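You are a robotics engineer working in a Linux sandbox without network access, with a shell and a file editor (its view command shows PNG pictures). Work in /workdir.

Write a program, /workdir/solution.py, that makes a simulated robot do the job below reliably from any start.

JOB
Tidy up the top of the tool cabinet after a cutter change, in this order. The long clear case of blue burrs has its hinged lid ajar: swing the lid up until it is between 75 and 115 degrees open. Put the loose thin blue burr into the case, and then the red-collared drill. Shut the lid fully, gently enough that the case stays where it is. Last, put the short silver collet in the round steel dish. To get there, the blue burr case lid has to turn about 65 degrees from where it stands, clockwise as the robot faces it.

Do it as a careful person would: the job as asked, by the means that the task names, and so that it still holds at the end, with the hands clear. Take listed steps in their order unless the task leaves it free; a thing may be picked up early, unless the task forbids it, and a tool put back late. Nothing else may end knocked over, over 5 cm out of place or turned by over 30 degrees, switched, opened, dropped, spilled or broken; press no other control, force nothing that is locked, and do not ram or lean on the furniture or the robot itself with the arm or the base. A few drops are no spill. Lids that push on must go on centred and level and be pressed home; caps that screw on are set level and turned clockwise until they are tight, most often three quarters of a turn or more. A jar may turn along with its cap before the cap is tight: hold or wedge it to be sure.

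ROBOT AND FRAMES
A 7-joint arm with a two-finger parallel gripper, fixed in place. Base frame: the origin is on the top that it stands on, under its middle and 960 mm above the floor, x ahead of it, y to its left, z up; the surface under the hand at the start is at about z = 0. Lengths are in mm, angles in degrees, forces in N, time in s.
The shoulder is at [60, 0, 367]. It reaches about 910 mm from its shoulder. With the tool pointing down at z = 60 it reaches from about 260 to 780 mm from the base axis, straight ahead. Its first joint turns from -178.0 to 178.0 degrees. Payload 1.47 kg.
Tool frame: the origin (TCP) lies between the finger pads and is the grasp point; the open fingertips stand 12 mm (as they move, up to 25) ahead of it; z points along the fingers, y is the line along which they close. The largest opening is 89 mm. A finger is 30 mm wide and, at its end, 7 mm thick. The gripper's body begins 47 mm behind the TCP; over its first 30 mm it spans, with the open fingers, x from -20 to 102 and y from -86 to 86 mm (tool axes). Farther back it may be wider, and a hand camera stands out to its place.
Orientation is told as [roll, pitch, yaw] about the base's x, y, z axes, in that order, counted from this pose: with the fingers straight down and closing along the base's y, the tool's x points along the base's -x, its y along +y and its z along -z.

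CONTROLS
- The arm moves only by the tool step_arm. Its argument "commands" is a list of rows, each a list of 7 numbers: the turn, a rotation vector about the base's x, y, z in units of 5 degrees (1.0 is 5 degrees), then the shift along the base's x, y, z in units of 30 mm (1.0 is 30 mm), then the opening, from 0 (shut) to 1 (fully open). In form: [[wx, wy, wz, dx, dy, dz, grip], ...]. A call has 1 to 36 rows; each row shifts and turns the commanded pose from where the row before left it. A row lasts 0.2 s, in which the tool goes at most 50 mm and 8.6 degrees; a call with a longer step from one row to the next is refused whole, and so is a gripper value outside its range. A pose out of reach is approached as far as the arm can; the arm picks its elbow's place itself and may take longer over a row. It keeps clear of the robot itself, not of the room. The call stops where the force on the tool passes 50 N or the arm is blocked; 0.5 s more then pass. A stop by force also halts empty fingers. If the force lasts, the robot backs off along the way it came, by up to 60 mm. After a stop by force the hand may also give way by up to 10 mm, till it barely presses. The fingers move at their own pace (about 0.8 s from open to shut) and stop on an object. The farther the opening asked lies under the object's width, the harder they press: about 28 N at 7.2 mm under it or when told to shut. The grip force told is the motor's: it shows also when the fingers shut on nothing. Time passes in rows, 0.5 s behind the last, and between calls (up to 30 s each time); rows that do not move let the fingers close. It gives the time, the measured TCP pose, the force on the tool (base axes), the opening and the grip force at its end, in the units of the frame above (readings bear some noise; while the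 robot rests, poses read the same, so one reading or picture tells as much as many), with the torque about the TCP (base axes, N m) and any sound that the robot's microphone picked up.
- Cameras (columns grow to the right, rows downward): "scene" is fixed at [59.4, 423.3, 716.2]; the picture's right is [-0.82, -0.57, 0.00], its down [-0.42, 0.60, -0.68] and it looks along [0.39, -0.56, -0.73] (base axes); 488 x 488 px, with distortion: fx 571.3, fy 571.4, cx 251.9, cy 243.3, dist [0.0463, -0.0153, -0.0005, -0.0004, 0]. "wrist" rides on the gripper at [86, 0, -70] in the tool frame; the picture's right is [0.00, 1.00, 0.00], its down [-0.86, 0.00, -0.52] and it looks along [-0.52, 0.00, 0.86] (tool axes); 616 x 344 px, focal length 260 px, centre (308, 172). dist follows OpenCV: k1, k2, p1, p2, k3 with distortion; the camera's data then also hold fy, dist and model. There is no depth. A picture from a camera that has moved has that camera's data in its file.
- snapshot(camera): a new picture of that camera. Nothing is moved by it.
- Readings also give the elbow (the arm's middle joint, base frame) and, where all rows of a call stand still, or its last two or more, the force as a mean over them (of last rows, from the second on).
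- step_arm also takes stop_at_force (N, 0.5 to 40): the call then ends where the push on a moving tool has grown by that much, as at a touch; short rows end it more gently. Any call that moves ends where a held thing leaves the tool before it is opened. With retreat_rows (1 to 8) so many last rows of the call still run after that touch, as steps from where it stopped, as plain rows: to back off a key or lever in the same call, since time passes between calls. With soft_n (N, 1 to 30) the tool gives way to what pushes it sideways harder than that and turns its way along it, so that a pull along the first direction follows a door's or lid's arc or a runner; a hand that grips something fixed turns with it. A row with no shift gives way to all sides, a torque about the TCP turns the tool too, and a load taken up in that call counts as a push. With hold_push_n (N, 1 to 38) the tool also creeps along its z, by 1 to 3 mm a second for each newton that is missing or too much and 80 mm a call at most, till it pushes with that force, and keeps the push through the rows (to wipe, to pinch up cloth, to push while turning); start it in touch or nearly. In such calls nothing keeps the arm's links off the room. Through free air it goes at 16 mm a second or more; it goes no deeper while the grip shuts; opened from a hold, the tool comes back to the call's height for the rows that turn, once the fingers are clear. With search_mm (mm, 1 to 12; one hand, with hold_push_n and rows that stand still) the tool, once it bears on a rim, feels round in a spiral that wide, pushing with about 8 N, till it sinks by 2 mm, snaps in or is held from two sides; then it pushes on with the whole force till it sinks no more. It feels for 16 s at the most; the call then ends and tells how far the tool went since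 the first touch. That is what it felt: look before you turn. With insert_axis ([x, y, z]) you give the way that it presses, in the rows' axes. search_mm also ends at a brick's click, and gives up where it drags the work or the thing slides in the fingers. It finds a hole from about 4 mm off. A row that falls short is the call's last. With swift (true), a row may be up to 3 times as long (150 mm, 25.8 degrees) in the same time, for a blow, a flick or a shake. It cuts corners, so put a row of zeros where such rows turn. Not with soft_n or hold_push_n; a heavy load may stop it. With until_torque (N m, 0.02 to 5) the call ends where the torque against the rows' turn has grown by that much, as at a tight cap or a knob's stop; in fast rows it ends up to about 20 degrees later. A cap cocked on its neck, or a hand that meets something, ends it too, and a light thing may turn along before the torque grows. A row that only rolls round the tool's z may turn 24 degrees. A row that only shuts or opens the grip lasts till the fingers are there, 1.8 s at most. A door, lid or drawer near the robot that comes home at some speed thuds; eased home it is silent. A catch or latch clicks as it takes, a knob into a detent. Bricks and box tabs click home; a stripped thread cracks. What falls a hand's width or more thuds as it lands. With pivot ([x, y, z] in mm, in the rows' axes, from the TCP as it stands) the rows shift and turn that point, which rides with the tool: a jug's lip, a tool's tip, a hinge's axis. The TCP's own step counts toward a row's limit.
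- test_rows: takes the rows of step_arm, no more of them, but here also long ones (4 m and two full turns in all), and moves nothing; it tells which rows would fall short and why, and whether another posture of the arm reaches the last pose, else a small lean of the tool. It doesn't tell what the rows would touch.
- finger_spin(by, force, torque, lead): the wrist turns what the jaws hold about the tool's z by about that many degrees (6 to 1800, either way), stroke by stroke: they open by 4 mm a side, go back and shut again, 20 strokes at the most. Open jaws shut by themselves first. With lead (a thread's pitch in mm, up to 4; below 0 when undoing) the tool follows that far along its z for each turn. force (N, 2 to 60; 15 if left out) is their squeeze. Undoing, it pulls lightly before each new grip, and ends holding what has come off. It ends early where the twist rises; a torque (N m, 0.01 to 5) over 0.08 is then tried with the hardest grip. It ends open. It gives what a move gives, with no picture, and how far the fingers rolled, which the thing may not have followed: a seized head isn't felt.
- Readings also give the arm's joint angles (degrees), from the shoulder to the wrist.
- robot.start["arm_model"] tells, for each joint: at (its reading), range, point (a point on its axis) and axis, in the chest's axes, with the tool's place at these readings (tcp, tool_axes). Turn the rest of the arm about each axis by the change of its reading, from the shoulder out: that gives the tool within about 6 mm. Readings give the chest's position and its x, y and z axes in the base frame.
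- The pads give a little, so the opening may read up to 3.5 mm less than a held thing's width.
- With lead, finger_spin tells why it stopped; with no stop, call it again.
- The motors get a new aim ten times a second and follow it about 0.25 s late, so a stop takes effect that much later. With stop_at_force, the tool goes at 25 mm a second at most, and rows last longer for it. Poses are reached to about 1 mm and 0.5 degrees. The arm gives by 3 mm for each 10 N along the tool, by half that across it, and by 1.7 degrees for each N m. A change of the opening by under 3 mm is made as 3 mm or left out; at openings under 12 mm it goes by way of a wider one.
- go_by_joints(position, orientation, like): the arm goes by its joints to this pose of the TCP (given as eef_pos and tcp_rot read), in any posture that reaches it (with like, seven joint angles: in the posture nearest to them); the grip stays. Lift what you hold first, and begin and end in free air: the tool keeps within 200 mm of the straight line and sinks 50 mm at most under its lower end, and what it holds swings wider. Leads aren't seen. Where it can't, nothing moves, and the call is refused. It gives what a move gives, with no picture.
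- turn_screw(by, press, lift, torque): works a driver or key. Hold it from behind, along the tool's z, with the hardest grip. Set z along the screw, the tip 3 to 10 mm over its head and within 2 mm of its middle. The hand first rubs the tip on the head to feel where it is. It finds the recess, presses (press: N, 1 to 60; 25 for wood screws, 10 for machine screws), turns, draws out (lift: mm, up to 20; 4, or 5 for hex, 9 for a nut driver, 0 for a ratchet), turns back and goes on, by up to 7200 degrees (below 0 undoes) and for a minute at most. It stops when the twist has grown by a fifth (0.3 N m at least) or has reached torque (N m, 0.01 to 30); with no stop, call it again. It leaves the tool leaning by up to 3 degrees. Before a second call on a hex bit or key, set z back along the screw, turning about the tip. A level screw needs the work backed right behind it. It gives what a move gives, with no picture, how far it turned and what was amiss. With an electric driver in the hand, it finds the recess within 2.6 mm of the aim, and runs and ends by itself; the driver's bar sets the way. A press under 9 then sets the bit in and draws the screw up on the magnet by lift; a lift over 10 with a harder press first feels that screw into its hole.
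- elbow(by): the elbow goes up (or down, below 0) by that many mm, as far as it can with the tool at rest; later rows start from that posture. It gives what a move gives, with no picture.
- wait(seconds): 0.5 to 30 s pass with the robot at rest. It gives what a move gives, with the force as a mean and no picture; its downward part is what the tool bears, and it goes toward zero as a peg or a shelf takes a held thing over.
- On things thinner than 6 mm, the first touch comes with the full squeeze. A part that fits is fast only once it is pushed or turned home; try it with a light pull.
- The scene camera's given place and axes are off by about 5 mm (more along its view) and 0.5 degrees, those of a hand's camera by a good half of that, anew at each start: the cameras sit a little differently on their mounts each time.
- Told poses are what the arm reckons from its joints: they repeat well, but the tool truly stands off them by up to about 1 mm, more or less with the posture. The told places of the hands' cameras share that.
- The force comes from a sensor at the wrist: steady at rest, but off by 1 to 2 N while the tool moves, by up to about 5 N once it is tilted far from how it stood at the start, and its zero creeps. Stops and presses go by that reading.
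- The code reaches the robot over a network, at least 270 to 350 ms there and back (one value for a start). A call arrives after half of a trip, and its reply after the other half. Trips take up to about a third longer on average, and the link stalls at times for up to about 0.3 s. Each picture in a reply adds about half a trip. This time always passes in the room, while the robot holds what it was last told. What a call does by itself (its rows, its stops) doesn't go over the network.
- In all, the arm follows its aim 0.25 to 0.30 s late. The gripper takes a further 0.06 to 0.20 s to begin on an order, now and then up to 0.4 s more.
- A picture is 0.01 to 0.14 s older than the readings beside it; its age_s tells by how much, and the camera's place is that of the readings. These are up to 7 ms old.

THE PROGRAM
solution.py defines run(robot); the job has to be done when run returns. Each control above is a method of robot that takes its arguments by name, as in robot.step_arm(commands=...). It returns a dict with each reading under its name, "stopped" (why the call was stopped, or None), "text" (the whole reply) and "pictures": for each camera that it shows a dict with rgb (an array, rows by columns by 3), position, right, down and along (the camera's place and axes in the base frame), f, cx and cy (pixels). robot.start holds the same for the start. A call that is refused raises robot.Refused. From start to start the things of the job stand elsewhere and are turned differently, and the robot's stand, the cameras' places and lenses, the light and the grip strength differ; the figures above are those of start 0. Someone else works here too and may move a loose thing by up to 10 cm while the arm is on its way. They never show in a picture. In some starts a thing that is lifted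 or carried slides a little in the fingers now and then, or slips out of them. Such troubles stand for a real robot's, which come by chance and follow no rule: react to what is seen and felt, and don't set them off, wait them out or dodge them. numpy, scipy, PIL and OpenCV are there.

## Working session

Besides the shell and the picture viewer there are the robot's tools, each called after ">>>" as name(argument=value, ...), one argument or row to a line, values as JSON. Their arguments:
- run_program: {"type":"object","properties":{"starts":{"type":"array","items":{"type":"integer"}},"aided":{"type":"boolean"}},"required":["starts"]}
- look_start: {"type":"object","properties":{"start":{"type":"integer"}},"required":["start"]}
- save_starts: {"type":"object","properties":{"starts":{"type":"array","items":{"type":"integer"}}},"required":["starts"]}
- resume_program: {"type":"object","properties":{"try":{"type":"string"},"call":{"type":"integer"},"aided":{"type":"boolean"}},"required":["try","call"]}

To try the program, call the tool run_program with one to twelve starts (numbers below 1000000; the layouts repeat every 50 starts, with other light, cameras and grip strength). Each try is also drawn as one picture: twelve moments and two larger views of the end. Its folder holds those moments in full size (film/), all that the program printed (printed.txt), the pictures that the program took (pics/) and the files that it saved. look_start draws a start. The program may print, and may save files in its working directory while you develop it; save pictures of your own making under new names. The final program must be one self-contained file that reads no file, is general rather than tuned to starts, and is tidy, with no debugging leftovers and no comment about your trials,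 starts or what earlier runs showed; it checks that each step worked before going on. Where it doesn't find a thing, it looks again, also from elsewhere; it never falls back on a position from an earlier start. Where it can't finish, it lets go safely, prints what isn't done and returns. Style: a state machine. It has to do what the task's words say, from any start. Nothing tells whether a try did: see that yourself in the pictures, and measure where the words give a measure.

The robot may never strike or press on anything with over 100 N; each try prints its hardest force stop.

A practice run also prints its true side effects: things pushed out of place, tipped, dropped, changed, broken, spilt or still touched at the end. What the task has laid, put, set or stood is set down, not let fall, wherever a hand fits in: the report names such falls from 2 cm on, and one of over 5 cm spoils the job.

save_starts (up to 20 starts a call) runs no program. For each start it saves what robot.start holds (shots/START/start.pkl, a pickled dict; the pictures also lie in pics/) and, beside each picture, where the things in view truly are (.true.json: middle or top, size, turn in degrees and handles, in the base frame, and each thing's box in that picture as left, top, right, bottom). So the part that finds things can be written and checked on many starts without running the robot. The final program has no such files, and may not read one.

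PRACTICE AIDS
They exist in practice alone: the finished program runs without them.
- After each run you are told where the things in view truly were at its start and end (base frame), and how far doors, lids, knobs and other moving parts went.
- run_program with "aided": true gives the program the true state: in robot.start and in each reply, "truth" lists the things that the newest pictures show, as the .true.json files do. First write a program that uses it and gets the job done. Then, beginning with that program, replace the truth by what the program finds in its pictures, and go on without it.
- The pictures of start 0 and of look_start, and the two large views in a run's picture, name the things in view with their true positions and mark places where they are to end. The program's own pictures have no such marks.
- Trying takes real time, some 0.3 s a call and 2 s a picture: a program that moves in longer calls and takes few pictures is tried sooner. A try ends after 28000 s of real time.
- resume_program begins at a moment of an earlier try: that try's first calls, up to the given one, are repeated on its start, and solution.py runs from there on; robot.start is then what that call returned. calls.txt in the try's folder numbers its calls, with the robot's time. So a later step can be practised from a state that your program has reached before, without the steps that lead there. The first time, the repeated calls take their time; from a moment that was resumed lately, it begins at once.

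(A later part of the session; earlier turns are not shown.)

>>> run_program(
  starts=[3,4,5,6,7,8,9,10,11,12,13,14],
  aided=true,
)

```text
start 3: the program ran to its end; ended at 209 s after 125 calls; force stops 0; side effects: none; picture: runs/023_start3/film.png
truly, at the start (base frame, mm): blue burr case lid middle [419.0, 151.0, 28.0], turned to 29.9 degrees (shut 0.0, open 175.0); 2.1 mm blue burr middle [430.0, 220.0, 1.0], turned 180.0 degrees; blue burr case middle [412.0, 152.0, 7.0], turned 86.0 degrees; red-collared drill middle [350.0, 220.0, 3.0], turned 180.0 degrees; spare collet middle [350.0, -11.0, 5.0], turned 180.0 degrees; screw dish middle [518.0, -67.0, 11.0], turned 151.0 degrees; 1.8 mm blue burr middle [417.0, 170.0, 7.0], turned 86.0 degrees; 1.7 mm blue burr middle [417.0, 163.0, 7.0], turned 86.0 degrees; 1.6 mm blue burr middle [416.0, 155.0, 7.0], turned 86.0 degrees; 1.5 mm blue burr middle [416.0, 148.0, 7.0], turned 86.0 degrees; 1.4 mm blue burr middle [415.0, 141.0, 7.0], turned 86.0 degrees; 1.2 mm blue burr middle [415.0, 133.0, 7.0], turned 86.0 degrees; collared gold burr middle [414.0, 126.0, 7.0], turned 86.0 degrees; 1.0 mm blue burr middle [414.0, 119.0, 7.0], turned 86.0 degrees
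truly, at the end (base frame, mm): blue burr case lid middle [415.0, 151.0, 15.0], turned to -0.0 degrees (shut 0.0, open 175.0); 2.1 mm blue burr middle [416.0, 177.0, 7.0], turned 86.0 degrees; blue burr case middle [416.0, 151.0, 7.0], turned 86.0 degrees; red-collared drill middle [413.0, 187.0, 9.0], turned 62.0 degrees; spare collet middle [512.0, -63.0, 6.0], turned 180.0 degrees; screw dish middle [518.0, -67.0, 11.0], turned 151.0 degrees; spare nut middle [539.0, -73.0, 4.0], turned -169.0 degrees; spare nut middle [531.0, -86.0, 4.0], turned 151.0 degrees; spare nut middle [514.0, -90.0, 4.0], turned 171.0 degrees; 1.0 mm blue burr middle [417.0, 118.0, 7.0], turned 86.0 degrees; collared gold burr middle [418.0, 125.0, 7.0], turned 86.0 degrees; 1.2 mm blue burr middle [418.0, 132.0, 7.0], turned 86.0 degrees; 1.4 mm blue burr middle [419.0, 140.0, 7.0], turned 86.0 degrees; 1.5 mm blue burr middle [419.0, 147.0, 7.0], turned 86.0 degrees; 1.6 mm blue burr middle [420.0, 155.0, 7.0], turned 86.0 degrees; 1.7 mm blue burr middle [420.0, 162.0, 7.0], turned 86.0 degrees
truly, parts that move: blue burr case lid turns from 0 (shut) to 175 (open) degrees: 29.9 at the start, -0 to 102.1 on the way, -0 at the end; top tool cabinet drawer slides from 0 (shut) to 375 (open) mm: 0 at the start, 0 to 0 on the way, 0 at the end
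> survey > open_lid > open_lid > pick:burr > make_room:burr > pick:burr > make_room:burr > pick:burr > lay_in_case:burr [hand guess 0.2 seen 0.5/-2 true -0.3 z2.1 tilt 90] > check_case:burr [bed (26.0, 3.0) ([26.0, 0.8, 7.0], 90) lid 103] > pick:drill > lay_in_case:drill [hand guess 3.8 seen 4.7/0 true 4.9 z1.2 tilt 90] > check_case:drill [bed (35.0, 11.0) ([35.9, 2.5, 9.0], 108) lid 102] > shut_lid > pick:collet > lay_in_dish:collet > check_dish:collet Done.

start 4: the program ran to its end; ended at 177 s after 101 calls; force stops 0; side effects: none; picture: runs/023_start4/film.png
truly, at the start (base frame, mm): blue burr case lid middle [185.0, -386.0, 28.0], turned to 29.9 degrees (shut 0.0, open 175.0); 2.1 mm blue burr middle [270.0, -430.0, 1.0], turned 90.0 degrees; blue burr case middle [189.0, -381.0, 7.0], turned -40.0 degrees; red-collared drill middle [270.0, -350.0, 3.0], turned 90.0 degrees; spare collet middle [39.0, -350.0, 5.0], turned 90.0 degrees; screw dish middle [79.0, -223.0, 11.0], turned -71.0 degrees; 1.8 mm blue burr middle [201.0, -396.0, 7.0], turned -40.0 degrees; 1.7 mm blue burr middle [195.0, -391.0, 7.0], turned -40.0 degrees; 1.6 mm blue burr middle [189.0, -386.0, 7.0], turned -40.0 degrees; 1.5 mm blue burr middle [184.0, -382.0, 7.0], turned -40.0 degrees; 1.4 mm blue burr middle [178.0, -377.0, 7.0], turned -40.0 degrees; 1.2 mm blue burr middle [173.0, -372.0, 7.0], turned -40.0 degrees; collared gold burr middle [167.0, -368.0, 7.0], turned -40.0 degrees; 1.0 mm blue burr middle [161.0, -363.0, 7.0], turned -40.0 degrees; spare nut middle [97.0, -208.0, 4.0], turned -51.0 degrees
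truly, at the end (base frame, mm): blue burr case lid middle [186.0, -384.0, 15.0], turned to -0.0 degrees (shut 0.0, open 175.0); 2.1 mm blue burr middle [208.0, -398.0, 8.0], turned -40.0 degrees; blue burr case middle [186.0, -384.0, 7.0], turned -40.0 degrees; red-collared drill middle [214.0, -402.0, 8.0], turned -71.0 degrees; spare collet middle [81.0, -225.0, 6.0], turned -174.0 degrees; screw dish middle [79.0, -223.0, 11.0], turned -71.0 degrees; spare nut middle [67.0, -205.0, 4.0], turned -31.0 degrees; spare nut middle [97.0, -208.0, 4.0], turned -51.0 degrees; spare nut middle [82.0, -201.0, 4.0], turned -71.0 degrees; 1.0 mm blue burr middle [158.0, -366.0, 7.0], turned -40.0 degrees; collared gold burr middle [164.0, -371.0, 7.0], turned -40.0 degrees; 1.2 mm blue burr middle [169.0, -376.0, 7.0], turned -40.0 degrees; 1.4 mm blue burr middle [175.0, -380.0, 7.0], turned -40.0 degrees; 1.5 mm blue burr middle [181.0, -385.0, 7.0], turned -40.0 degrees; 1.6 mm blue burr middle [186.0, -390.0, 7.0], turned -40.0 degrees; 1.7 mm blue burr middle [192.0, -395.0, 7.0], turned -40.0 degrees
truly, parts that move: blue burr case lid turns from 0 (shut) to 175 (open) degrees: 29.9 at the start, -0 to 102.3 on the way, -0 at the end; top tool cabinet drawer slides from 0 (shut) to 375 (open) mm: 0 at the start, 0 to 0 on the way, 0 at the end
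> survey > open_lid > open_lid > pick:burr > lay_in_case:burr [hand guess -0.4 seen -1.3/-3 true -1.6 z1.6 tilt 90] > check_case:burr [bed (28.0, 4.0) ([27.1, 1.9, 9.0], 109) lid 103] > pick:drill > lay_in_case:drill [hand guess -5.7 seen -6.3/0 true -6.4 z2.5 tilt 89] > check_case:drill [bed (33.0, 13.0) ([32.3, 3.6, 10.0], 112) lid 103] > shut_lid > pick:collet [23 search collet [  0.7   0.  -77.4   0. ]] > pick:collet [26 search collet [0.4 5.2 7.4 0. ]] > lay_in_dish:collet > check_dish:collet Done.

start 5: the program ran to its end; ended at 186 s after 111 calls; force stops 0; side effects: none; picture: runs/023_start5/film.png
truly, at the start (base frame, mm): blue burr case lid middle [340.0, 177.0, 28.0], turned to 29.9 degrees (shut 0.0, open 175.0); 2.1 mm blue burr middle [380.0, 270.0, 1.0], turned 180.0 degrees; blue burr case middle [347.0, 178.0, 7.0], turned -84.0 degrees; red-collared drill middle [300.0, 270.0, 3.0], turned 180.0 degrees; spare collet middle [300.0, 39.0, 5.0], turned 180.0 degrees; screw dish middle [383.0, -24.0, 11.0], turned 66.0 degrees; 1.0 mm blue burr middle [340.0, 210.0, 7.0], turned -84.0 degrees; collared gold burr middle [340.0, 203.0, 7.0], turned -84.0 degrees; 1.2 mm blue burr middle [341.0, 196.0, 7.0], turned -84.0 degrees; 1.4 mm blue burr middle [342.0, 188.0, 7.0], turned -84.0 degrees; 1.5 mm blue burr middle [343.0, 181.0, 7.0], turned -84.0 degrees; 1.6 mm blue burr middle [343.0, 174.0, 7.0], turned -84.0 degrees; 1.7 mm blue burr middle [344.0, 166.0, 7.0], turned -84.0 degrees; 1.8 mm blue burr middle [345.0, 159.0, 7.0], turned -84.0 degrees; spare nut middle [360.0, -22.0, 4.0], turned 86.0 degrees; spare nut middle [366.0, -38.0, 4.0], turned 66.0 degrees
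truly, at the end (base frame, mm): blue burr case lid middle [343.0, 177.0, 15.0], turned to -0.0 degrees (shut 0.0, open 175.0); 2.1 mm blue burr middle [350.0, 154.0, 9.0], turned -89.0 degrees; blue burr case middle [343.0, 177.0, 7.0], turned -85.0 degrees; red-collared drill middle [351.0, 142.0, 8.0], turned 128.0 degrees; spare collet middle [377.0, -24.0, 6.0], turned 164.0 degrees; screw dish middle [383.0, -24.0, 11.0], turned 66.0 degrees; spare nut middle [379.0, -45.0, 4.0], turned 106.0 degrees; spare nut middle [366.0, -38.0, 4.0], turned 66.0 degrees; spare nut middle [360.0, -22.0, 4.0], turned 86.0 degrees; 1.7 mm blue burr middle [340.0, 165.0, 7.0], turned -85.0 degrees; 1.6 mm blue burr middle [339.0, 173.0, 7.0], turned -85.0 degrees; 1.5 mm blue burr middle [339.0, 180.0, 7.0], turned -85.0 degrees; 1.4 mm blue burr middle [338.0, 187.0, 7.0], turned -85.0 degrees; 1.2 mm blue burr middle [337.0, 195.0, 7.0], turned -85.0 degrees; collared gold burr middle [336.0, 202.0, 7.0], turned -85.0 degrees; 1.0 mm blue burr middle [336.0, 209.0, 7.0], turned -85.0 degrees
truly, parts that move: blue burr case lid turns from 0 (shut) to 175 (open) degrees: 29.9 at the start, -0 to 99.6 on the way, -0 at the end; top tool cabinet drawer slides from 0 (shut) to 375 (open) mm: 0 at the start, 0 to 0 on the way, 0 at the end
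> survey > open_lid > open_lid > pick:burr > lay_in_case:burr [hand guess -0.1 seen -2.5/4 true -1.8 z1.7 tilt 90] > check_case:burr [bed (24.5, 4.0) ([23.4, 2.6, 9.0], 109) lid 100] > pick:drill > pick:drill > lay_in_case:drill [hand guess -4.7 seen -8.1/0 true -7.0 z2.8 tilt 90] > check_case:drill [bed (33.0, 13.0) ([35.5, 3.3, 9.0], 108) lid 100] > shut_lid > pick:collet > lay_in_dish:collet > check_dish:collet Done.

start 6: the program ran to its end; ended at 206 s after 111 calls; force stops 0; side effects: none; picture: runs/023_start6/film.png
truly, at the start (base frame, mm): blue burr case lid middle [410.0, 184.0, 28.0], turned to 29.9 degrees (shut 0.0, open 175.0); 2.1 mm blue burr middle [430.0, 270.0, 1.0], turned 180.0 degrees; blue burr case middle [406.0, 179.0, 7.0], turned 147.0 degrees; red-collared drill middle [350.0, 270.0, 3.0], turned 180.0 degrees; spare collet middle [350.0, 39.0, 5.0], turned 180.0 degrees; screw dish middle [444.0, -57.0, 11.0], turned 122.0 degrees; spare nut middle [459.0, -72.0, 4.0], turned 162.0 degrees; spare nut middle [446.0, -79.0, 4.0], turned 122.0 degrees; spare nut middle [430.0, -76.0, 4.0], turned 142.0 degrees; 1.0 mm blue burr middle [436.0, 164.0, 7.0], turned 147.0 degrees; collared gold burr middle [430.0, 168.0, 7.0], turned 147.0 degrees; 1.2 mm blue burr middle [424.0, 172.0, 7.0], turned 147.0 degrees; 1.4 mm blue burr middle [417.0, 176.0, 7.0], turned 147.0 degrees; 1.5 mm blue burr middle [411.0, 180.0, 7.0], turned 147.0 degrees; 1.6 mm blue burr middle [405.0, 184.0, 7.0], turned 147.0 degrees; 1.7 mm blue burr middle [399.0, 188.0, 7.0], turned 147.0 degrees
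truly, at the end (base frame, mm): blue burr case lid middle [408.0, 182.0, 15.0], turned to -0.0 degrees (shut 0.0, open 175.0); 2.1 mm blue burr middle [386.0, 194.0, 7.0], turned -34.0 degrees; blue burr case middle [409.0, 182.0, 7.0], turned 147.0 degrees; red-collared drill middle [376.0, 197.0, 9.0], turned 123.0 degrees; spare collet middle [444.0, -58.0, 6.0], turned 167.0 degrees; screw dish middle [444.0, -57.0, 11.0], turned 122.0 degrees; spare nut middle [459.0, -72.0, 4.0], turned 162.0 degrees; spare nut middle [446.0, -79.0, 4.0], turned 122.0 degrees; spare nut middle [430.0, -76.0, 4.0], turned 142.0 degrees; 1.0 mm blue burr middle [439.0, 168.0, 7.0], turned 147.0 degrees; collared gold burr middle [433.0, 171.0, 7.0], turned 147.0 degrees; 1.2 mm blue burr middle [426.0, 175.0, 7.0], turned 147.0 degrees; 1.4 mm blue burr middle [420.0, 179.0, 7.0], turned 147.0 degrees; 1.5 mm blue burr middle [414.0, 183.0, 7.0], turned 147.0 degrees; 1.6 mm blue burr middle [408.0, 187.0, 7.0], turned 147.0 degrees; 1.7 mm blue burr middle [402.0, 191.0, 7.0], turned 147.0 degrees
truly, parts that move: blue burr case lid turns from 0 (shut) to 175 (open) degrees: 29.9 at the start, -0 to 101.7 on the way, -0 at the end; top tool cabinet drawer slides from 0 (shut) to 375 (open) mm: 0 at the start, 0 to 0 on the way, 0 at the end; second tool cabinet drawer slides from 0 (shut) to 375 (open) mm: 0 at the start, 0 to 0 on the way, 0 at the end
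> survey > open_lid > open_lid > pick:burr > make_room:burr > pick:burr > lay_in_case:burr [hand guess -6.8 seen -6.9/1 true -6.3 z2.2 tilt 91] > check_case:burr [bed (26.5, 4.0) ([25.8, 2.5, 7.0], 90) lid 102] > pick:drill > lay_in_case:drill [hand guess 4.2 seen 4.6/0 true 4.9 z1.5 tilt 90] > check_case:drill [bed (35.0, 11.0) ([35.3, 2.6, 9.0], 107) lid 102] > shut_lid > pick:collet > lay_in_dish:collet > check_dish:collet Done.

start 7: the program ran to its end; ended at 176 s after 104 calls; force stops 0; side effects: none; picture: runs/023_start7/film.png
truly, at the start (base frame, mm): blue burr case lid middle [404.0, 184.0, 28.0], turned to 29.9 degrees (shut 0.0, open 175.0); 2.1 mm blue burr middle [430.0, 270.0, 1.0], turned 180.0 degrees; blue burr case middle [410.0, 181.0, 7.0], turned -114.0 degrees; red-collared drill middle [350.0, 270.0, 3.0], turned 180.0 degrees; spare collet middle [350.0, 39.0, 5.0], turned 180.0 degrees; screw dish middle [502.0, 31.0, 11.0], turned 157.0 degrees; spare nut middle [501.0, 7.0, 4.0], turned 177.0 degrees; spare nut middle [516.0, 14.0, 4.0], turned 157.0 degrees; spare nut middle [523.0, 27.0, 4.0], turned -163.0 degrees; 1.8 mm blue burr middle [399.0, 166.0, 7.0], turned -114.0 degrees; 1.7 mm blue burr middle [402.0, 172.0, 7.0], turned -114.0 degrees; 1.6 mm blue burr middle [405.0, 179.0, 7.0], turned -114.0 degrees; 1.5 mm blue burr middle [408.0, 186.0, 7.0], turned -114.0 degrees; 1.4 mm blue burr middle [411.0, 193.0, 7.0], turned -114.0 degrees; 1.2 mm blue burr middle [414.0, 199.0, 7.0], turned -114.0 degrees; collared gold burr middle [417.0, 206.0, 7.0], turned -114.0 degrees
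truly, at the end (base frame, mm): blue burr case lid middle [407.0, 181.0, 15.0], turned to -0.0 degrees (shut 0.0, open 175.0); 2.1 mm blue burr middle [398.0, 157.0, 7.0], turned -113.0 degrees; blue burr case middle [407.0, 181.0, 7.0], turned -114.0 degrees; red-collared drill middle [399.0, 150.0, 9.0], turned -142.0 degrees; spare collet middle [508.0, 33.0, 6.0], turned 177.0 degrees; screw dish middle [502.0, 31.0, 11.0], turned 157.0 degrees; spare nut middle [523.0, 27.0, 4.0], turned -163.0 degrees; spare nut middle [516.0, 14.0, 4.0], turned 157.0 degrees; spare nut middle [501.0, 7.0, 4.0], turned 177.0 degrees; 1.8 mm blue burr middle [396.0, 166.0, 7.0], turned -114.0 degrees; 1.7 mm blue burr middle [399.0, 172.0, 7.0], turned -114.0 degrees; 1.6 mm blue burr middle [402.0, 179.0, 7.0], turned -114.0 degrees; 1.5 mm blue burr middle [405.0, 186.0, 7.0], turned -114.0 degrees; 1.4 mm blue burr middle [408.0, 193.0, 7.0], turned -114.0 degrees; 1.2 mm blue burr middle [411.0, 199.0, 7.0], turned -114.0 degrees; collared gold burr middle [414.0, 206.0, 7.0], turned -114.0 degrees
truly, parts that move: blue burr case lid turns from 0 (shut) to 175 (open) degrees: 29.9 at the start, -0 to 102.3 on the way, -0 at the end; top tool cabinet drawer slides from 0 (shut) to 375 (open) mm: 0 at the start, 0 to 0 on the way, 0 at the end; second tool cabinet drawer slides from 0 (shut) to 375 (open) mm: 0 at the start, 0 to 0 on the way, 0 at the end
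> survey > open_lid > open_lid > pick:burr > lay_in_case:burr [hand guess -5.7 seen -7.0/-1 true -7.0 z2.2 tilt 90] > check_case:burr [bed (25.5, 4.0) ([25.6, 1.5, 7.0], 90) lid 102] > pick:drill > pick:drill > lay_in_case:drill [hand guess -5.1 seen -5.3/0 true -5.3 z2.5 tilt 90] > check_case:drill [bed (31.5, 12.0) ([31.9, 2.2, 9.0], 108) lid 102] > shut_lid > pick:collet > lay_in_dish:collet > check_dish:collet Done.

start 8: the program ran to its end; ended at 179 s after 95 calls; force stops 0; side effects: none; picture: runs/023_start8/film.png
truly, at the start (base frame, mm): blue burr case lid middle [392.0, 132.0, 28.0], turned to 29.9 degrees (shut 0.0, open 175.0); 2.1 mm blue burr middle [430.0, 270.0, 1.0], turned 180.0 degrees; blue burr case middle [388.0, 127.0, 7.0], turned 141.0 degrees; red-collared drill middle [350.0, 270.0, 3.0], turned 180.0 degrees; spare collet middle [350.0, 39.0, 5.0], turned 180.0 degrees; screw dish middle [509.0, 131.0, 11.0], turned 70.0 degrees; top tool cabinet drawer middle [230.0, 219.0, -88.0], slid to 0.0 (shut 0.0, open 375.0); 1.8 mm blue burr middle [376.0, 142.0, 7.0], turned 141.0 degrees; 1.7 mm blue burr middle [382.0, 137.0, 7.0], turned 141.0 degrees; 1.6 mm blue burr middle [388.0, 132.0, 7.0], turned 141.0 degrees; 1.5 mm blue burr middle [393.0, 128.0, 7.0], turned 141.0 degrees
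truly, at the end (base frame, mm): blue burr case lid middle [390.0, 129.0, 15.0], turned to -0.0 degrees (shut 0.0, open 175.0); 2.1 mm blue burr middle [369.0, 144.0, 7.0], turned 139.0 degrees; blue burr case middle [391.0, 129.0, 7.0], turned 140.0 degrees; red-collared drill middle [361.0, 148.0, 8.0], turned 120.0 degrees; spare collet middle [508.0, 131.0, 6.0], turned -170.0 degrees; screw dish middle [509.0, 131.0, 11.0], turned 70.0 degrees; spare nut middle [493.0, 115.0, 4.0], turned 70.0 degrees; spare nut middle [486.0, 131.0, 4.0], turned 90.0 degrees; spare nut middle [506.0, 109.0, 4.0], turned 110.0 degrees; 1.0 mm blue burr middle [418.0, 111.0, 7.0], turned 140.0 degrees; collared gold burr middle [413.0, 116.0, 7.0], turned 140.0 degrees; 1.2 mm blue burr middle [407.0, 121.0, 7.0], turned 140.0 degrees; 1.4 mm blue burr middle [402.0, 125.0, 7.0], turned 140.0 degrees; 1.5 mm blue burr middle [396.0, 130.0, 7.0], turned 140.0 degrees; 1.6 mm blue burr middle [390.0, 135.0, 7.0], turned 140.0 degrees; 1.7 mm blue burr middle [385.0, 139.0, 7.0], turned 140.0 degrees
truly, parts that move: blue burr case lid turns from 0 (shut) to 175 (open) degrees: 29.9 at the start, -0 to 100.2 on the way, -0 at the end; top tool cabinet drawer slides from 0 (shut) to 375 (open) mm: 0 at the start, 0 to 0 on the way, 0 at the end
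> survey > open_lid > open_lid > pick:burr > lay_in_case:burr [hand guess -0.3 seen -0.3/3 true -0.7 z1.8 tilt 90] > check_case:burr [bed (26.0, 4.0) ([25.7, 2.0, 7.0], 90) lid 100] > pick:drill > lay_in_case:drill [hand guess 4.9 seen 5.0/0 true 5.0 z1.5 tilt 90] > check_case:drill [bed (34.0, 10.0) ([34.2, 1.3, 9.0], 108) lid 101] > shut_lid > pick:collet > lay_in_dish:collet > check_dish:collet Done.

start 9: the program ran to its end; ended at 181 s after 96 calls; force stops 0; side effects: none; picture: runs/023_start9/film.png
truly, at the start (base frame, mm): blue burr case lid middle [350.0, 142.0, 28.0], turned to 29.9 degrees (shut 0.0, open 175.0); 2.1 mm blue burr middle [380.0, 270.0, 1.0], turned 180.0 degrees; blue burr case middle [350.0, 149.0, 7.0], turned 0.0 degrees; red-collared drill middle [300.0, 270.0, 3.0], turned 180.0 degrees; spare collet middle [300.0, 39.0, 5.0], turned 180.0 degrees; screw dish middle [197.0, -49.0, 11.0], turned 149.0 degrees; top tool cabinet drawer middle [180.0, 219.0, -88.0], slid to 0.0 (shut 0.0, open 375.0); 1.0 mm blue burr middle [317.0, 145.0, 7.0], turned 0.0 degrees; collared gold burr middle [324.0, 145.0, 7.0], turned 0.0 degrees; 1.2 mm blue burr middle [332.0, 145.0, 7.0], turned 0.0 degrees; 1.4 mm blue burr middle [339.0, 145.0, 7.0], turned 0.0 degrees
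truly, at the end (base frame, mm): blue burr case lid middle [350.0, 145.0, 15.0], turned to -0.0 degrees (shut 0.0, open 175.0); 2.1 mm blue burr middle [375.0, 146.0, 7.0], turned 1.0 degrees; blue burr case middle [350.0, 144.0, 7.0], turned -1.0 degrees; red-collared drill middle [382.0, 147.0, 8.0], turned -178.0 degrees; spare collet middle [199.0, -50.0, 6.0], turned 71.0 degrees; screw dish middle [197.0, -49.0, 11.0], turned 149.0 degrees; spare nut middle [218.0, -56.0, 4.0], turned -171.0 degrees; spare nut middle [209.0, -68.0, 4.0], turned 149.0 degrees; spare nut middle [192.0, -72.0, 4.0], turned 169.0 degrees; 1.0 mm blue burr middle [317.0, 141.0, 7.0], turned -1.0 degrees; collared gold burr middle [324.0, 141.0, 7.0], turned -1.0 degrees; 1.2 mm blue burr middle [331.0, 141.0, 7.0], turned -1.0 degrees; 1.4 mm blue burr middle [339.0, 141.0, 7.0], turned -1.0 degrees; 1.5 mm blue burr middle [346.0, 141.0, 7.0], turned -1.0 degrees; 1.6 mm blue burr middle [353.0, 140.0, 7.0], turned -1.0 degrees; 1.7 mm blue burr middle [361.0, 140.0, 7.0], turned -1.0 degrees
truly, parts that move: blue burr case lid turns from 0 (shut) to 175 (open) degrees: 29.9 at the start, -0 to 102.8 on the way, -0 at the end; top tool cabinet drawer slides from 0 (shut) to 375 (open) mm: 0 at the start, 0 to 0 on the way, 0 at the end
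> survey > open_lid > open_lid > pick:burr > lay_in_case:burr [hand guess 1.2 seen 2.8/2 true 1.3 z2.2 tilt 90] > check_case:burr [bed (25.5, 3.0) ([26.0, 1.5, 7.0], 90) lid 103] > pick:drill > lay_in_case:drill [hand guess -5.0 seen -5.0/0 true -4.0 z1.5 tilt 89] > check_case:drill [bed (31.5, 12.0) ([33.0, 2.6, 8.0], 105) lid 103] > shut_lid > pick:collet > lay_in_dish:collet > check_dish:collet Done.

start 10: the program ran to its end; ended at 220 s after 126 calls; force stops 0; side effects: none; picture: runs/023_start10/film.png
truly, at the start (base frame, mm): blue burr case lid middle [387.0, 128.0, 28.0], turned to 29.9 degrees (shut 0.0, open 175.0); 2.1 mm blue burr middle [430.0, 220.0, 1.0], turned 180.0 degrees; blue burr case middle [383.0, 123.0, 7.0], turned 142.0 degrees; red-collared drill middle [350.0, 220.0, 3.0], turned 180.0 degrees; spare collet middle [350.0, -11.0, 5.0], turned 180.0 degrees; screw dish middle [465.0, 1.0, 11.0], turned -152.0 degrees; 1.8 mm blue burr middle [371.0, 137.0, 7.0], turned 142.0 degrees; 1.7 mm blue burr middle [377.0, 133.0, 7.0], turned 142.0 degrees; 1.6 mm blue burr middle [383.0, 128.0, 7.0], turned 142.0 degrees; 1.5 mm blue burr middle [388.0, 124.0, 7.0], turned 142.0 degrees; 1.4 mm blue burr middle [394.0, 119.0, 7.0], turned 142.0 degrees; 1.2 mm blue burr middle [400.0, 115.0, 7.0], turned 142.0 degrees; collared gold burr middle [406.0, 110.0, 7.0], turned 142.0 degrees; 1.0 mm blue burr middle [412.0, 106.0, 7.0], turned 142.0 degrees
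truly, at the end (base frame, mm): blue burr case lid middle [386.0, 124.0, 15.0], turned to 0.0 degrees (shut 0.0, open 175.0); 2.1 mm blue burr middle [361.0, 138.0, 9.0], turned 146.0 degrees; blue burr case middle [386.0, 125.0, 7.0], turned 143.0 degrees; red-collared drill middle [354.0, 143.0, 9.0], turned -30.0 degrees; spare collet middle [471.0, 3.0, 6.0], turned -175.0 degrees; screw dish middle [465.0, 1.0, 11.0], turned -152.0 degrees; spare nut middle [481.0, 15.0, 4.0], turned -112.0 degrees; spare nut middle [487.0, 1.0, 4.0], turned -152.0 degrees; spare nut middle [482.0, -15.0, 4.0], turned -132.0 degrees; 1.0 mm blue burr middle [415.0, 108.0, 7.0], turned 143.0 degrees; collared gold burr middle [409.0, 112.0, 7.0], turned 143.0 degrees; 1.2 mm blue burr middle [403.0, 117.0, 7.0], turned 143.0 degrees; 1.4 mm blue burr middle [397.0, 121.0, 7.0], turned 143.0 degrees; 1.5 mm blue burr middle [392.0, 126.0, 7.0], turned 143.0 degrees; 1.6 mm blue burr middle [386.0, 130.0, 7.0], turned 143.0 degrees; 1.7 mm blue burr middle [380.0, 135.0, 7.0], turned 143.0 degrees
truly, parts that move: blue burr case lid turns from 0 (shut) to 175 (open) degrees: 29.9 at the start, -0 to 101.9 on the way, 0 at the end; top tool cabinet drawer slides from 0 (shut) to 375 (open) mm: 0 at the start, 0 to 0 on the way, 0 at the end
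> survey > open_lid > open_lid > pick:burr > lay_in_case:burr lay_in_case: stopped in row 14: the held thing left the tool; the commanded pose is now the measured one
> recover > check_case:burr [bed None ([105.0, -9.3, 1.0], 90) lid 103] > pick:burr > lay_in_case:burr [hand guess 0.0 seen 1.4/-4 true 0.3 z2.1 tilt 90] > check_case:burr [bed (29.0, 4.0) ([28.1, 3.0, 9.0], 108) lid 102] > pick:drill > lay_in_case:drill [hand guess 5.1 seen 5.3/0 true 6.1 z2.8 tilt 90] > check_case:drill [bed (35.5, 11.0) ([36.7, 3.3, 9.0], 107) lid 102] > shut_lid > pick:collet [29 no glint] > pick:collet [31 search collet [ -0.2  -0.5 -35.2   0. ]] > lay_in_dish:collet > check_dish:collet Done.

start 11: the program ran to its end; ended at 168 s after 95 calls; force stops 0; side effects: none; picture: runs/023_start11/film.png
truly, at the start (base frame, mm): blue burr case lid middle [392.0, 131.0, 28.0], turned to 29.9 degrees (shut 0.0, open 175.0); 2.1 mm blue burr middle [430.0, 220.0, 1.0], turned 180.0 degrees; blue burr case middle [395.0, 137.0, 7.0], turned -27.0 degrees; red-collared drill middle [350.0, 220.0, 3.0], turned -180.0 degrees; spare collet middle [350.0, -11.0, 5.0], turned -180.0 degrees; screw dish middle [497.0, -43.0, 11.0], turned 123.0 degrees; 1.0 mm blue burr middle [364.0, 148.0, 7.0], turned -27.0 degrees; collared gold burr middle [370.0, 145.0, 7.0], turned -27.0 degrees; 1.2 mm blue burr middle [377.0, 142.0, 7.0], turned -27.0 degrees; 1.4 mm blue burr middle [383.0, 138.0, 7.0], turned -27.0 degrees; 1.5 mm blue burr middle [390.0, 135.0, 7.0], turned -27.0 degrees; 1.6 mm blue burr middle [397.0, 132.0, 7.0], turned -27.0 degrees; 1.7 mm blue burr middle [403.0, 128.0, 7.0], turned -27.0 degrees; top tool cabinet drawer middle [230.0, 169.0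, -88.0], slid to 0.0 (shut 0.0, open 375.0); 1.8 mm blue burr middle [410.0, 125.0, 7.0], turned -27.0 degrees
truly, at the end (base frame, mm): blue burr case lid middle [394.0, 135.0, 15.0], turned to -0.0 degrees (shut 0.0, open 175.0); 2.1 mm blue burr middle [417.0, 127.0, 8.0], turned -26.0 degrees; blue burr case middle [394.0, 135.0, 7.0], turned -27.0 degrees; red-collared drill middle [425.0, 122.0, 8.0], turned -53.0 degrees; spare collet middle [500.0, -44.0, 6.0], turned 179.0 degrees; screw dish middle [497.0, -43.0, 11.0], turned 123.0 degrees; spare nut middle [513.0, -58.0, 4.0], turned 163.0 degrees; spare nut middle [500.0, -65.0, 4.0], turned 123.0 degrees; spare nut middle [483.0, -62.0, 4.0], turned 143.0 degrees; 1.8 mm blue burr middle [409.0, 123.0, 7.0], turned -27.0 degrees; 1.7 mm blue burr middle [402.0, 126.0, 7.0], turned -27.0 degrees; 1.6 mm blue burr middle [395.0, 130.0, 7.0], turned -27.0 degrees; 1.5 mm blue burr middle [389.0, 133.0, 7.0], turned -27.0 degrees; 1.4 mm blue burr middle [382.0, 136.0, 7.0], turned -27.0 degrees; 1.2 mm blue burr middle [376.0, 140.0, 7.0], turned -27.0 degrees; collared gold burr middle [369.0, 143.0, 7.0], turned -27.0 degrees
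truly, parts that move: blue burr case lid turns from 0 (shut) to 175 (open) degrees: 29.9 at the start, -0 to 101.9 on the way, -0 at the end; top tool cabinet drawer slides from 0 (shut) to 375 (open) mm: 0 at the start, 0 to 0 on the way, 0 at the end
> survey > open_lid > open_lid > pick:burr > lay_in_case:burr [hand guess -0.7 seen -3.8/-3 true -4.3 z2.6 tilt 90] > check_case:burr [bed (24.5, 5.0) ([25.0, 3.8, 8.0], 99) lid 102] > pick:drill > lay_in_case:drill [hand guess -5.8 seen -7.2/0 true -6.8 z3.6 tilt 90] > check_case:drill [bed (33.0, 13.0) ([34.4, 2.9, 8.0], 106) lid 102] > shut_lid > pick:collet > lay_in_dish:collet > check_dish:collet Done.

start 12: the program ran to its end; ended at 170 s after 95 calls; force stops 0; side effects: none; picture: runs/023_start12/film.png
truly, at the start (base frame, mm): blue burr case lid middle [415.0, 181.0, 28.0], turned to 29.9 degrees (shut 0.0, open 175.0); 2.1 mm blue burr middle [430.0, 270.0, 1.0], turned 180.0 degrees; blue burr case middle [421.0, 178.0, 7.0], turned -117.0 degrees; red-collared drill middle [350.0, 270.0, 3.0], turned 180.0 degrees; spare collet middle [350.0, 39.0, 5.0], turned 180.0 degrees; screw dish middle [515.0, -31.0, 11.0], turned -140.0 degrees; 1.0 mm blue burr middle [433.0, 209.0, 7.0], turned -117.0 degrees; collared gold burr middle [429.0, 202.0, 7.0], turned -117.0 degrees; 1.2 mm blue burr middle [426.0, 196.0, 7.0], turned -117.0 degrees; 1.4 mm blue burr middle [423.0, 189.0, 7.0], turned -117.0 degrees; 1.5 mm blue burr middle [419.0, 183.0, 7.0], turned -117.0 degrees; 1.6 mm blue burr middle [416.0, 176.0, 7.0], turned -117.0 degrees; 1.7 mm blue burr middle [412.0, 170.0, 7.0], turned -117.0 degrees; 1.8 mm blue burr middle [409.0, 163.0, 7.0], turned -117.0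 degrees; top tool cabinet drawer middle [230.0, 219.0, -88.0], slid to 0.0 (shut 0.0, open 375.0)
truly, at the end (base frame, mm): blue burr case lid middle [420.0, 179.0, 15.0], turned to -0.0 degrees (shut 0.0, open 175.0); 2.1 mm blue burr middle [412.0, 155.0, 7.0], turned -118.0 degrees; blue burr case middle [420.0, 180.0, 7.0], turned -117.0 degrees; red-collared drill middle [407.0, 150.0, 8.0], turned -140.0 degrees; spare collet middle [513.0, -29.0, 6.0], turned 178.0 degrees; screw dish middle [515.0, -31.0, 11.0], turned -140.0 degrees; spare nut middle [528.0, -14.0, 4.0], turned -100.0 degrees; spare nut middle [537.0, -26.0, 4.0], turned -140.0 degrees; spare nut middle [535.0, -43.0, 4.0], turned -120.0 degrees; 1.8 mm blue burr middle [408.0, 165.0, 7.0], turned -117.0 degrees; 1.7 mm blue burr middle [411.0, 172.0, 7.0], turned -117.0 degrees; 1.6 mm blue burr middle [414.0, 178.0, 7.0], turned -117.0 degrees; 1.5 mm blue burr middle [418.0, 185.0, 7.0], turned -117.0 degrees; 1.4 mm blue burr middle [421.0, 191.0, 7.0], turned -117.0 degrees; 1.2 mm blue burr middle [424.0, 198.0, 7.0], turned -117.0 degrees; collared gold burr middle [428.0, 204.0, 7.0], turned -117.0 degrees
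truly, parts that move: blue burr case lid turns from 0 (shut) to 175 (open) degrees: 29.9 at the start, -0 to 101.3 on the way, -0 at the end; top tool cabinet drawer slides from 0 (shut) to 375 (open) mm: 0 at the start, 0 to 0 on the way, 0 at the end
> survey > open_lid > open_lid > pick:burr > lay_in_case:burr [hand guess -5.9 seen -7.6/0 true -8.2 z2.2 tilt 90] > check_case:burr [bed (25.5, 6.0) ([25.9, 4.2, 7.0], 90) lid 102] > pick:drill > lay_in_case:drill [hand guess -5.1 seen -5.9/0 true -6.5 z2.3 tilt 89] > check_case:drill [bed (32.5, 9.0) ([32.6, -0.2, 10.0], 92) lid 100] > shut_lid > pick:collet > lay_in_dish:collet > check_dish:collet Done.

start 13: the program ran to its end; ended at 172 s after 95 calls; force stops 0; side effects: none; picture: runs/023_start13/film.png
truly, at the start (base frame, mm): blue burr case lid middle [324.0, -167.0, 28.0], turned to 29.9 degrees (shut 0.0, open 175.0); 2.1 mm blue burr middle [460.0, -78.0, 1.0], turned 135.0 degrees; blue burr case middle [323.0, -173.0, 7.0], turned 174.0 degrees; red-collared drill middle [403.0, -21.0, 3.0], turned 135.0 degrees; spare collet middle [240.0, -185.0, 5.0], turned 135.0 degrees; screw dish middle [109.0, -191.0, 11.0], turned 20.0 degrees; 1.0 mm blue burr middle [356.0, -173.0, 7.0], turned 174.0 degrees; collared gold burr middle [349.0, -172.0, 7.0], turned 174.0 degrees; 1.2 mm blue burr middle [342.0, -171.0, 7.0], turned 174.0 degrees; 1.4 mm blue burr middle [335.0, -170.0, 7.0], turned 174.0 degrees; 1.5 mm blue burr middle [327.0, -170.0, 7.0], turned 174.0 degrees; 1.6 mm blue burr middle [320.0, -169.0, 7.0], turned 174.0 degrees; 1.7 mm blue burr middle [313.0, -168.0, 7.0], turned 174.0 degrees; 1.8 mm blue burr middle [305.0, -167.0, 7.0], turned 174.0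 degrees
truly, at the end (base frame, mm): blue burr case lid middle [324.0, -175.0, 15.0], turned to -0.0 degrees (shut 0.0, open 175.0); 2.1 mm blue burr middle [298.0, -172.0, 7.0], turned 175.0 degrees; blue burr case middle [324.0, -174.0, 7.0], turned 174.0 degrees; red-collared drill middle [290.0, -173.0, 8.0], turned 17.0 degrees; spare collet middle [108.0, -191.0, 6.0], turned -165.0 degrees; screw dish middle [109.0, -191.0, 11.0], turned 20.0 degrees; spare nut middle [91.0, -203.0, 4.0], turned 60.0 degrees; spare nut middle [87.0, -188.0, 4.0], turned 20.0 degrees; spare nut middle [94.0, -173.0, 4.0], turned 40.0 degrees; 1.8 mm blue burr middle [306.0, -167.0, 7.0], turned 174.0 degrees; 1.7 mm blue burr middle [313.0, -168.0, 7.0], turned 174.0 degrees; 1.6 mm blue burr middle [320.0, -169.0, 7.0], turned 174.0 degrees; 1.5 mm blue burr middle [328.0, -170.0, 7.0], turned 174.0 degrees; 1.4 mm blue burr middle [335.0, -170.0, 7.0], turned 174.0 degrees; 1.2 mm blue burr middle [342.0, -171.0, 7.0], turned 174.0 degrees; collared gold burr middle [350.0, -172.0, 7.0], turned 174.0 degrees
truly, parts that move: blue burr case lid turns from 0 (shut) to 175 (open) degrees: 29.9 at the start, -0 to 100.6 on the way, -0 at the end; top tool cabinet drawer slides from 0 (shut) to 375 (open) mm: 0 at the start, 0 to 0 on the way, 0 at the end
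> survey > open_lid > open_lid > pick:burr > lay_in_case:burr [hand guess -0.3 seen -1.5/0 true -2.7 z1.9 tilt 90] > check_case:burr [bed (25.5, 3.0) ([25.0, 1.6, 7.0], 90) lid 100] > pick:drill > lay_in_case:drill [hand guess -5.3 seen -5.8/0 true -6.9 z2.0 tilt 90] > check_case:drill [bed (33.5, 12.0) ([32.9, 2.5, 8.0], 107) lid 100] > shut_lid > pick:collet > lay_in_dish:collet > check_dish:collet Done.

start 14: the program ran to its end; ended at 172 s after 95 calls; force stops 0; side effects: none; picture: runs/023_start14/film.png
truly, at the start (base frame, mm): blue burr case lid middle [371.0, 180.0, 28.0], turned to 29.9 degrees (shut 0.0, open 175.0); 2.1 mm blue burr middle [380.0, 270.0, 1.0], turned 180.0 degrees; blue burr case middle [373.0, 186.0, 7.0], turned -18.0 degrees; red-collared drill middle [300.0, 270.0, 3.0], turned 180.0 degrees; spare collet middle [300.0, 39.0, 5.0], turned 180.0 degrees; screw dish middle [466.0, 5.0, 11.0], turned 82.0 degrees; 1.8 mm blue burr middle [389.0, 176.0, 7.0], turned -18.0 degrees; 1.7 mm blue burr middle [382.0, 179.0, 7.0], turned -18.0 degrees; 1.6 mm blue burr middle [375.0, 181.0, 7.0], turned -18.0 degrees; 1.5 mm blue burr middle [368.0, 183.0, 7.0], turned -18.0 degrees; 1.4 mm blue burr middle [361.0, 186.0, 7.0], turned -18.0 degrees; 1.2 mm blue burr middle [354.0, 188.0, 7.0], turned -18.0 degrees; collared gold burr middle [347.0, 190.0, 7.0], turned -18.0 degrees; 1.0 mm blue burr middle [340.0, 192.0, 7.0], turned -18.0 degrees; spare nut middle [443.0, 0.0, 4.0], turned 102.0 degrees; spare nut middle [453.0, -14.0, 4.0], turned 82.0 degrees
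truly, at the end (base frame, mm): blue burr case lid middle [372.0, 183.0, 15.0], turned to -0.0 degrees (shut 0.0, open 175.0); 2.1 mm blue burr middle [397.0, 176.0, 7.0], turned -17.0 degrees; blue burr case middle [372.0, 182.0, 7.0], turned -18.0 degrees; red-collared drill middle [407.0, 176.0, 9.0], turned 162.0 degrees; spare collet middle [462.0, 1.0, 6.0], turned 166.0 degrees; screw dish middle [466.0, 5.0, 11.0], turned 82.0 degrees; spare nut middle [468.0, -17.0, 4.0], turned 122.0 degrees; spare nut middle [453.0, -14.0, 4.0], turned 82.0 degrees; spare nut middle [443.0, 0.0, 4.0], turned 102.0 degrees; 1.8 mm blue burr middle [388.0, 173.0, 7.0], turned -18.0 degrees; 1.7 mm blue burr middle [381.0, 175.0, 7.0], turned -18.0 degrees; 1.6 mm blue burr middle [374.0, 177.0, 7.0], turned -18.0 degrees; 1.5 mm blue burr middle [367.0, 179.0, 7.0], turned -18.0 degrees; 1.4 mm blue burr middle [360.0, 182.0, 7.0], turned -18.0 degrees; 1.2 mm blue burr middle [353.0, 184.0, 7.0], turned -18.0 degrees; collared gold burr middle [346.0, 186.0, 7.0], turned -18.0 degrees
truly, parts that move: blue burr case lid turns from 0 (shut) to 175 (open) degrees: 29.9 at the start, -0 to 101.5 on the way, -0 at the end; top tool cabinet drawer slides from 0 (shut) to 375 (open) mm: 0 at the start, 0 to 0 on the way, 0 at the end
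> survey > open_lid > open_lid > pick:burr > lay_in_case:burr [hand guess 0.9 seen 1.9/-4 true 0.1 z1.3 tilt 90] > check_case:burr [bed (25.5, 4.0) ([25.6, 2.0, 7.0], 90) lid 102] > pick:drill > lay_in_case:drill [hand guess -5.1 seen -5.9/0 true -6.7 z2.4 tilt 90] > check_case:drill [bed (34.0, 13.0) ([35.1, 1.9, 9.0], 108) lid 102] > shut_lid > pick:collet > lay_in_dish:collet > check_dish:collet Done.
```

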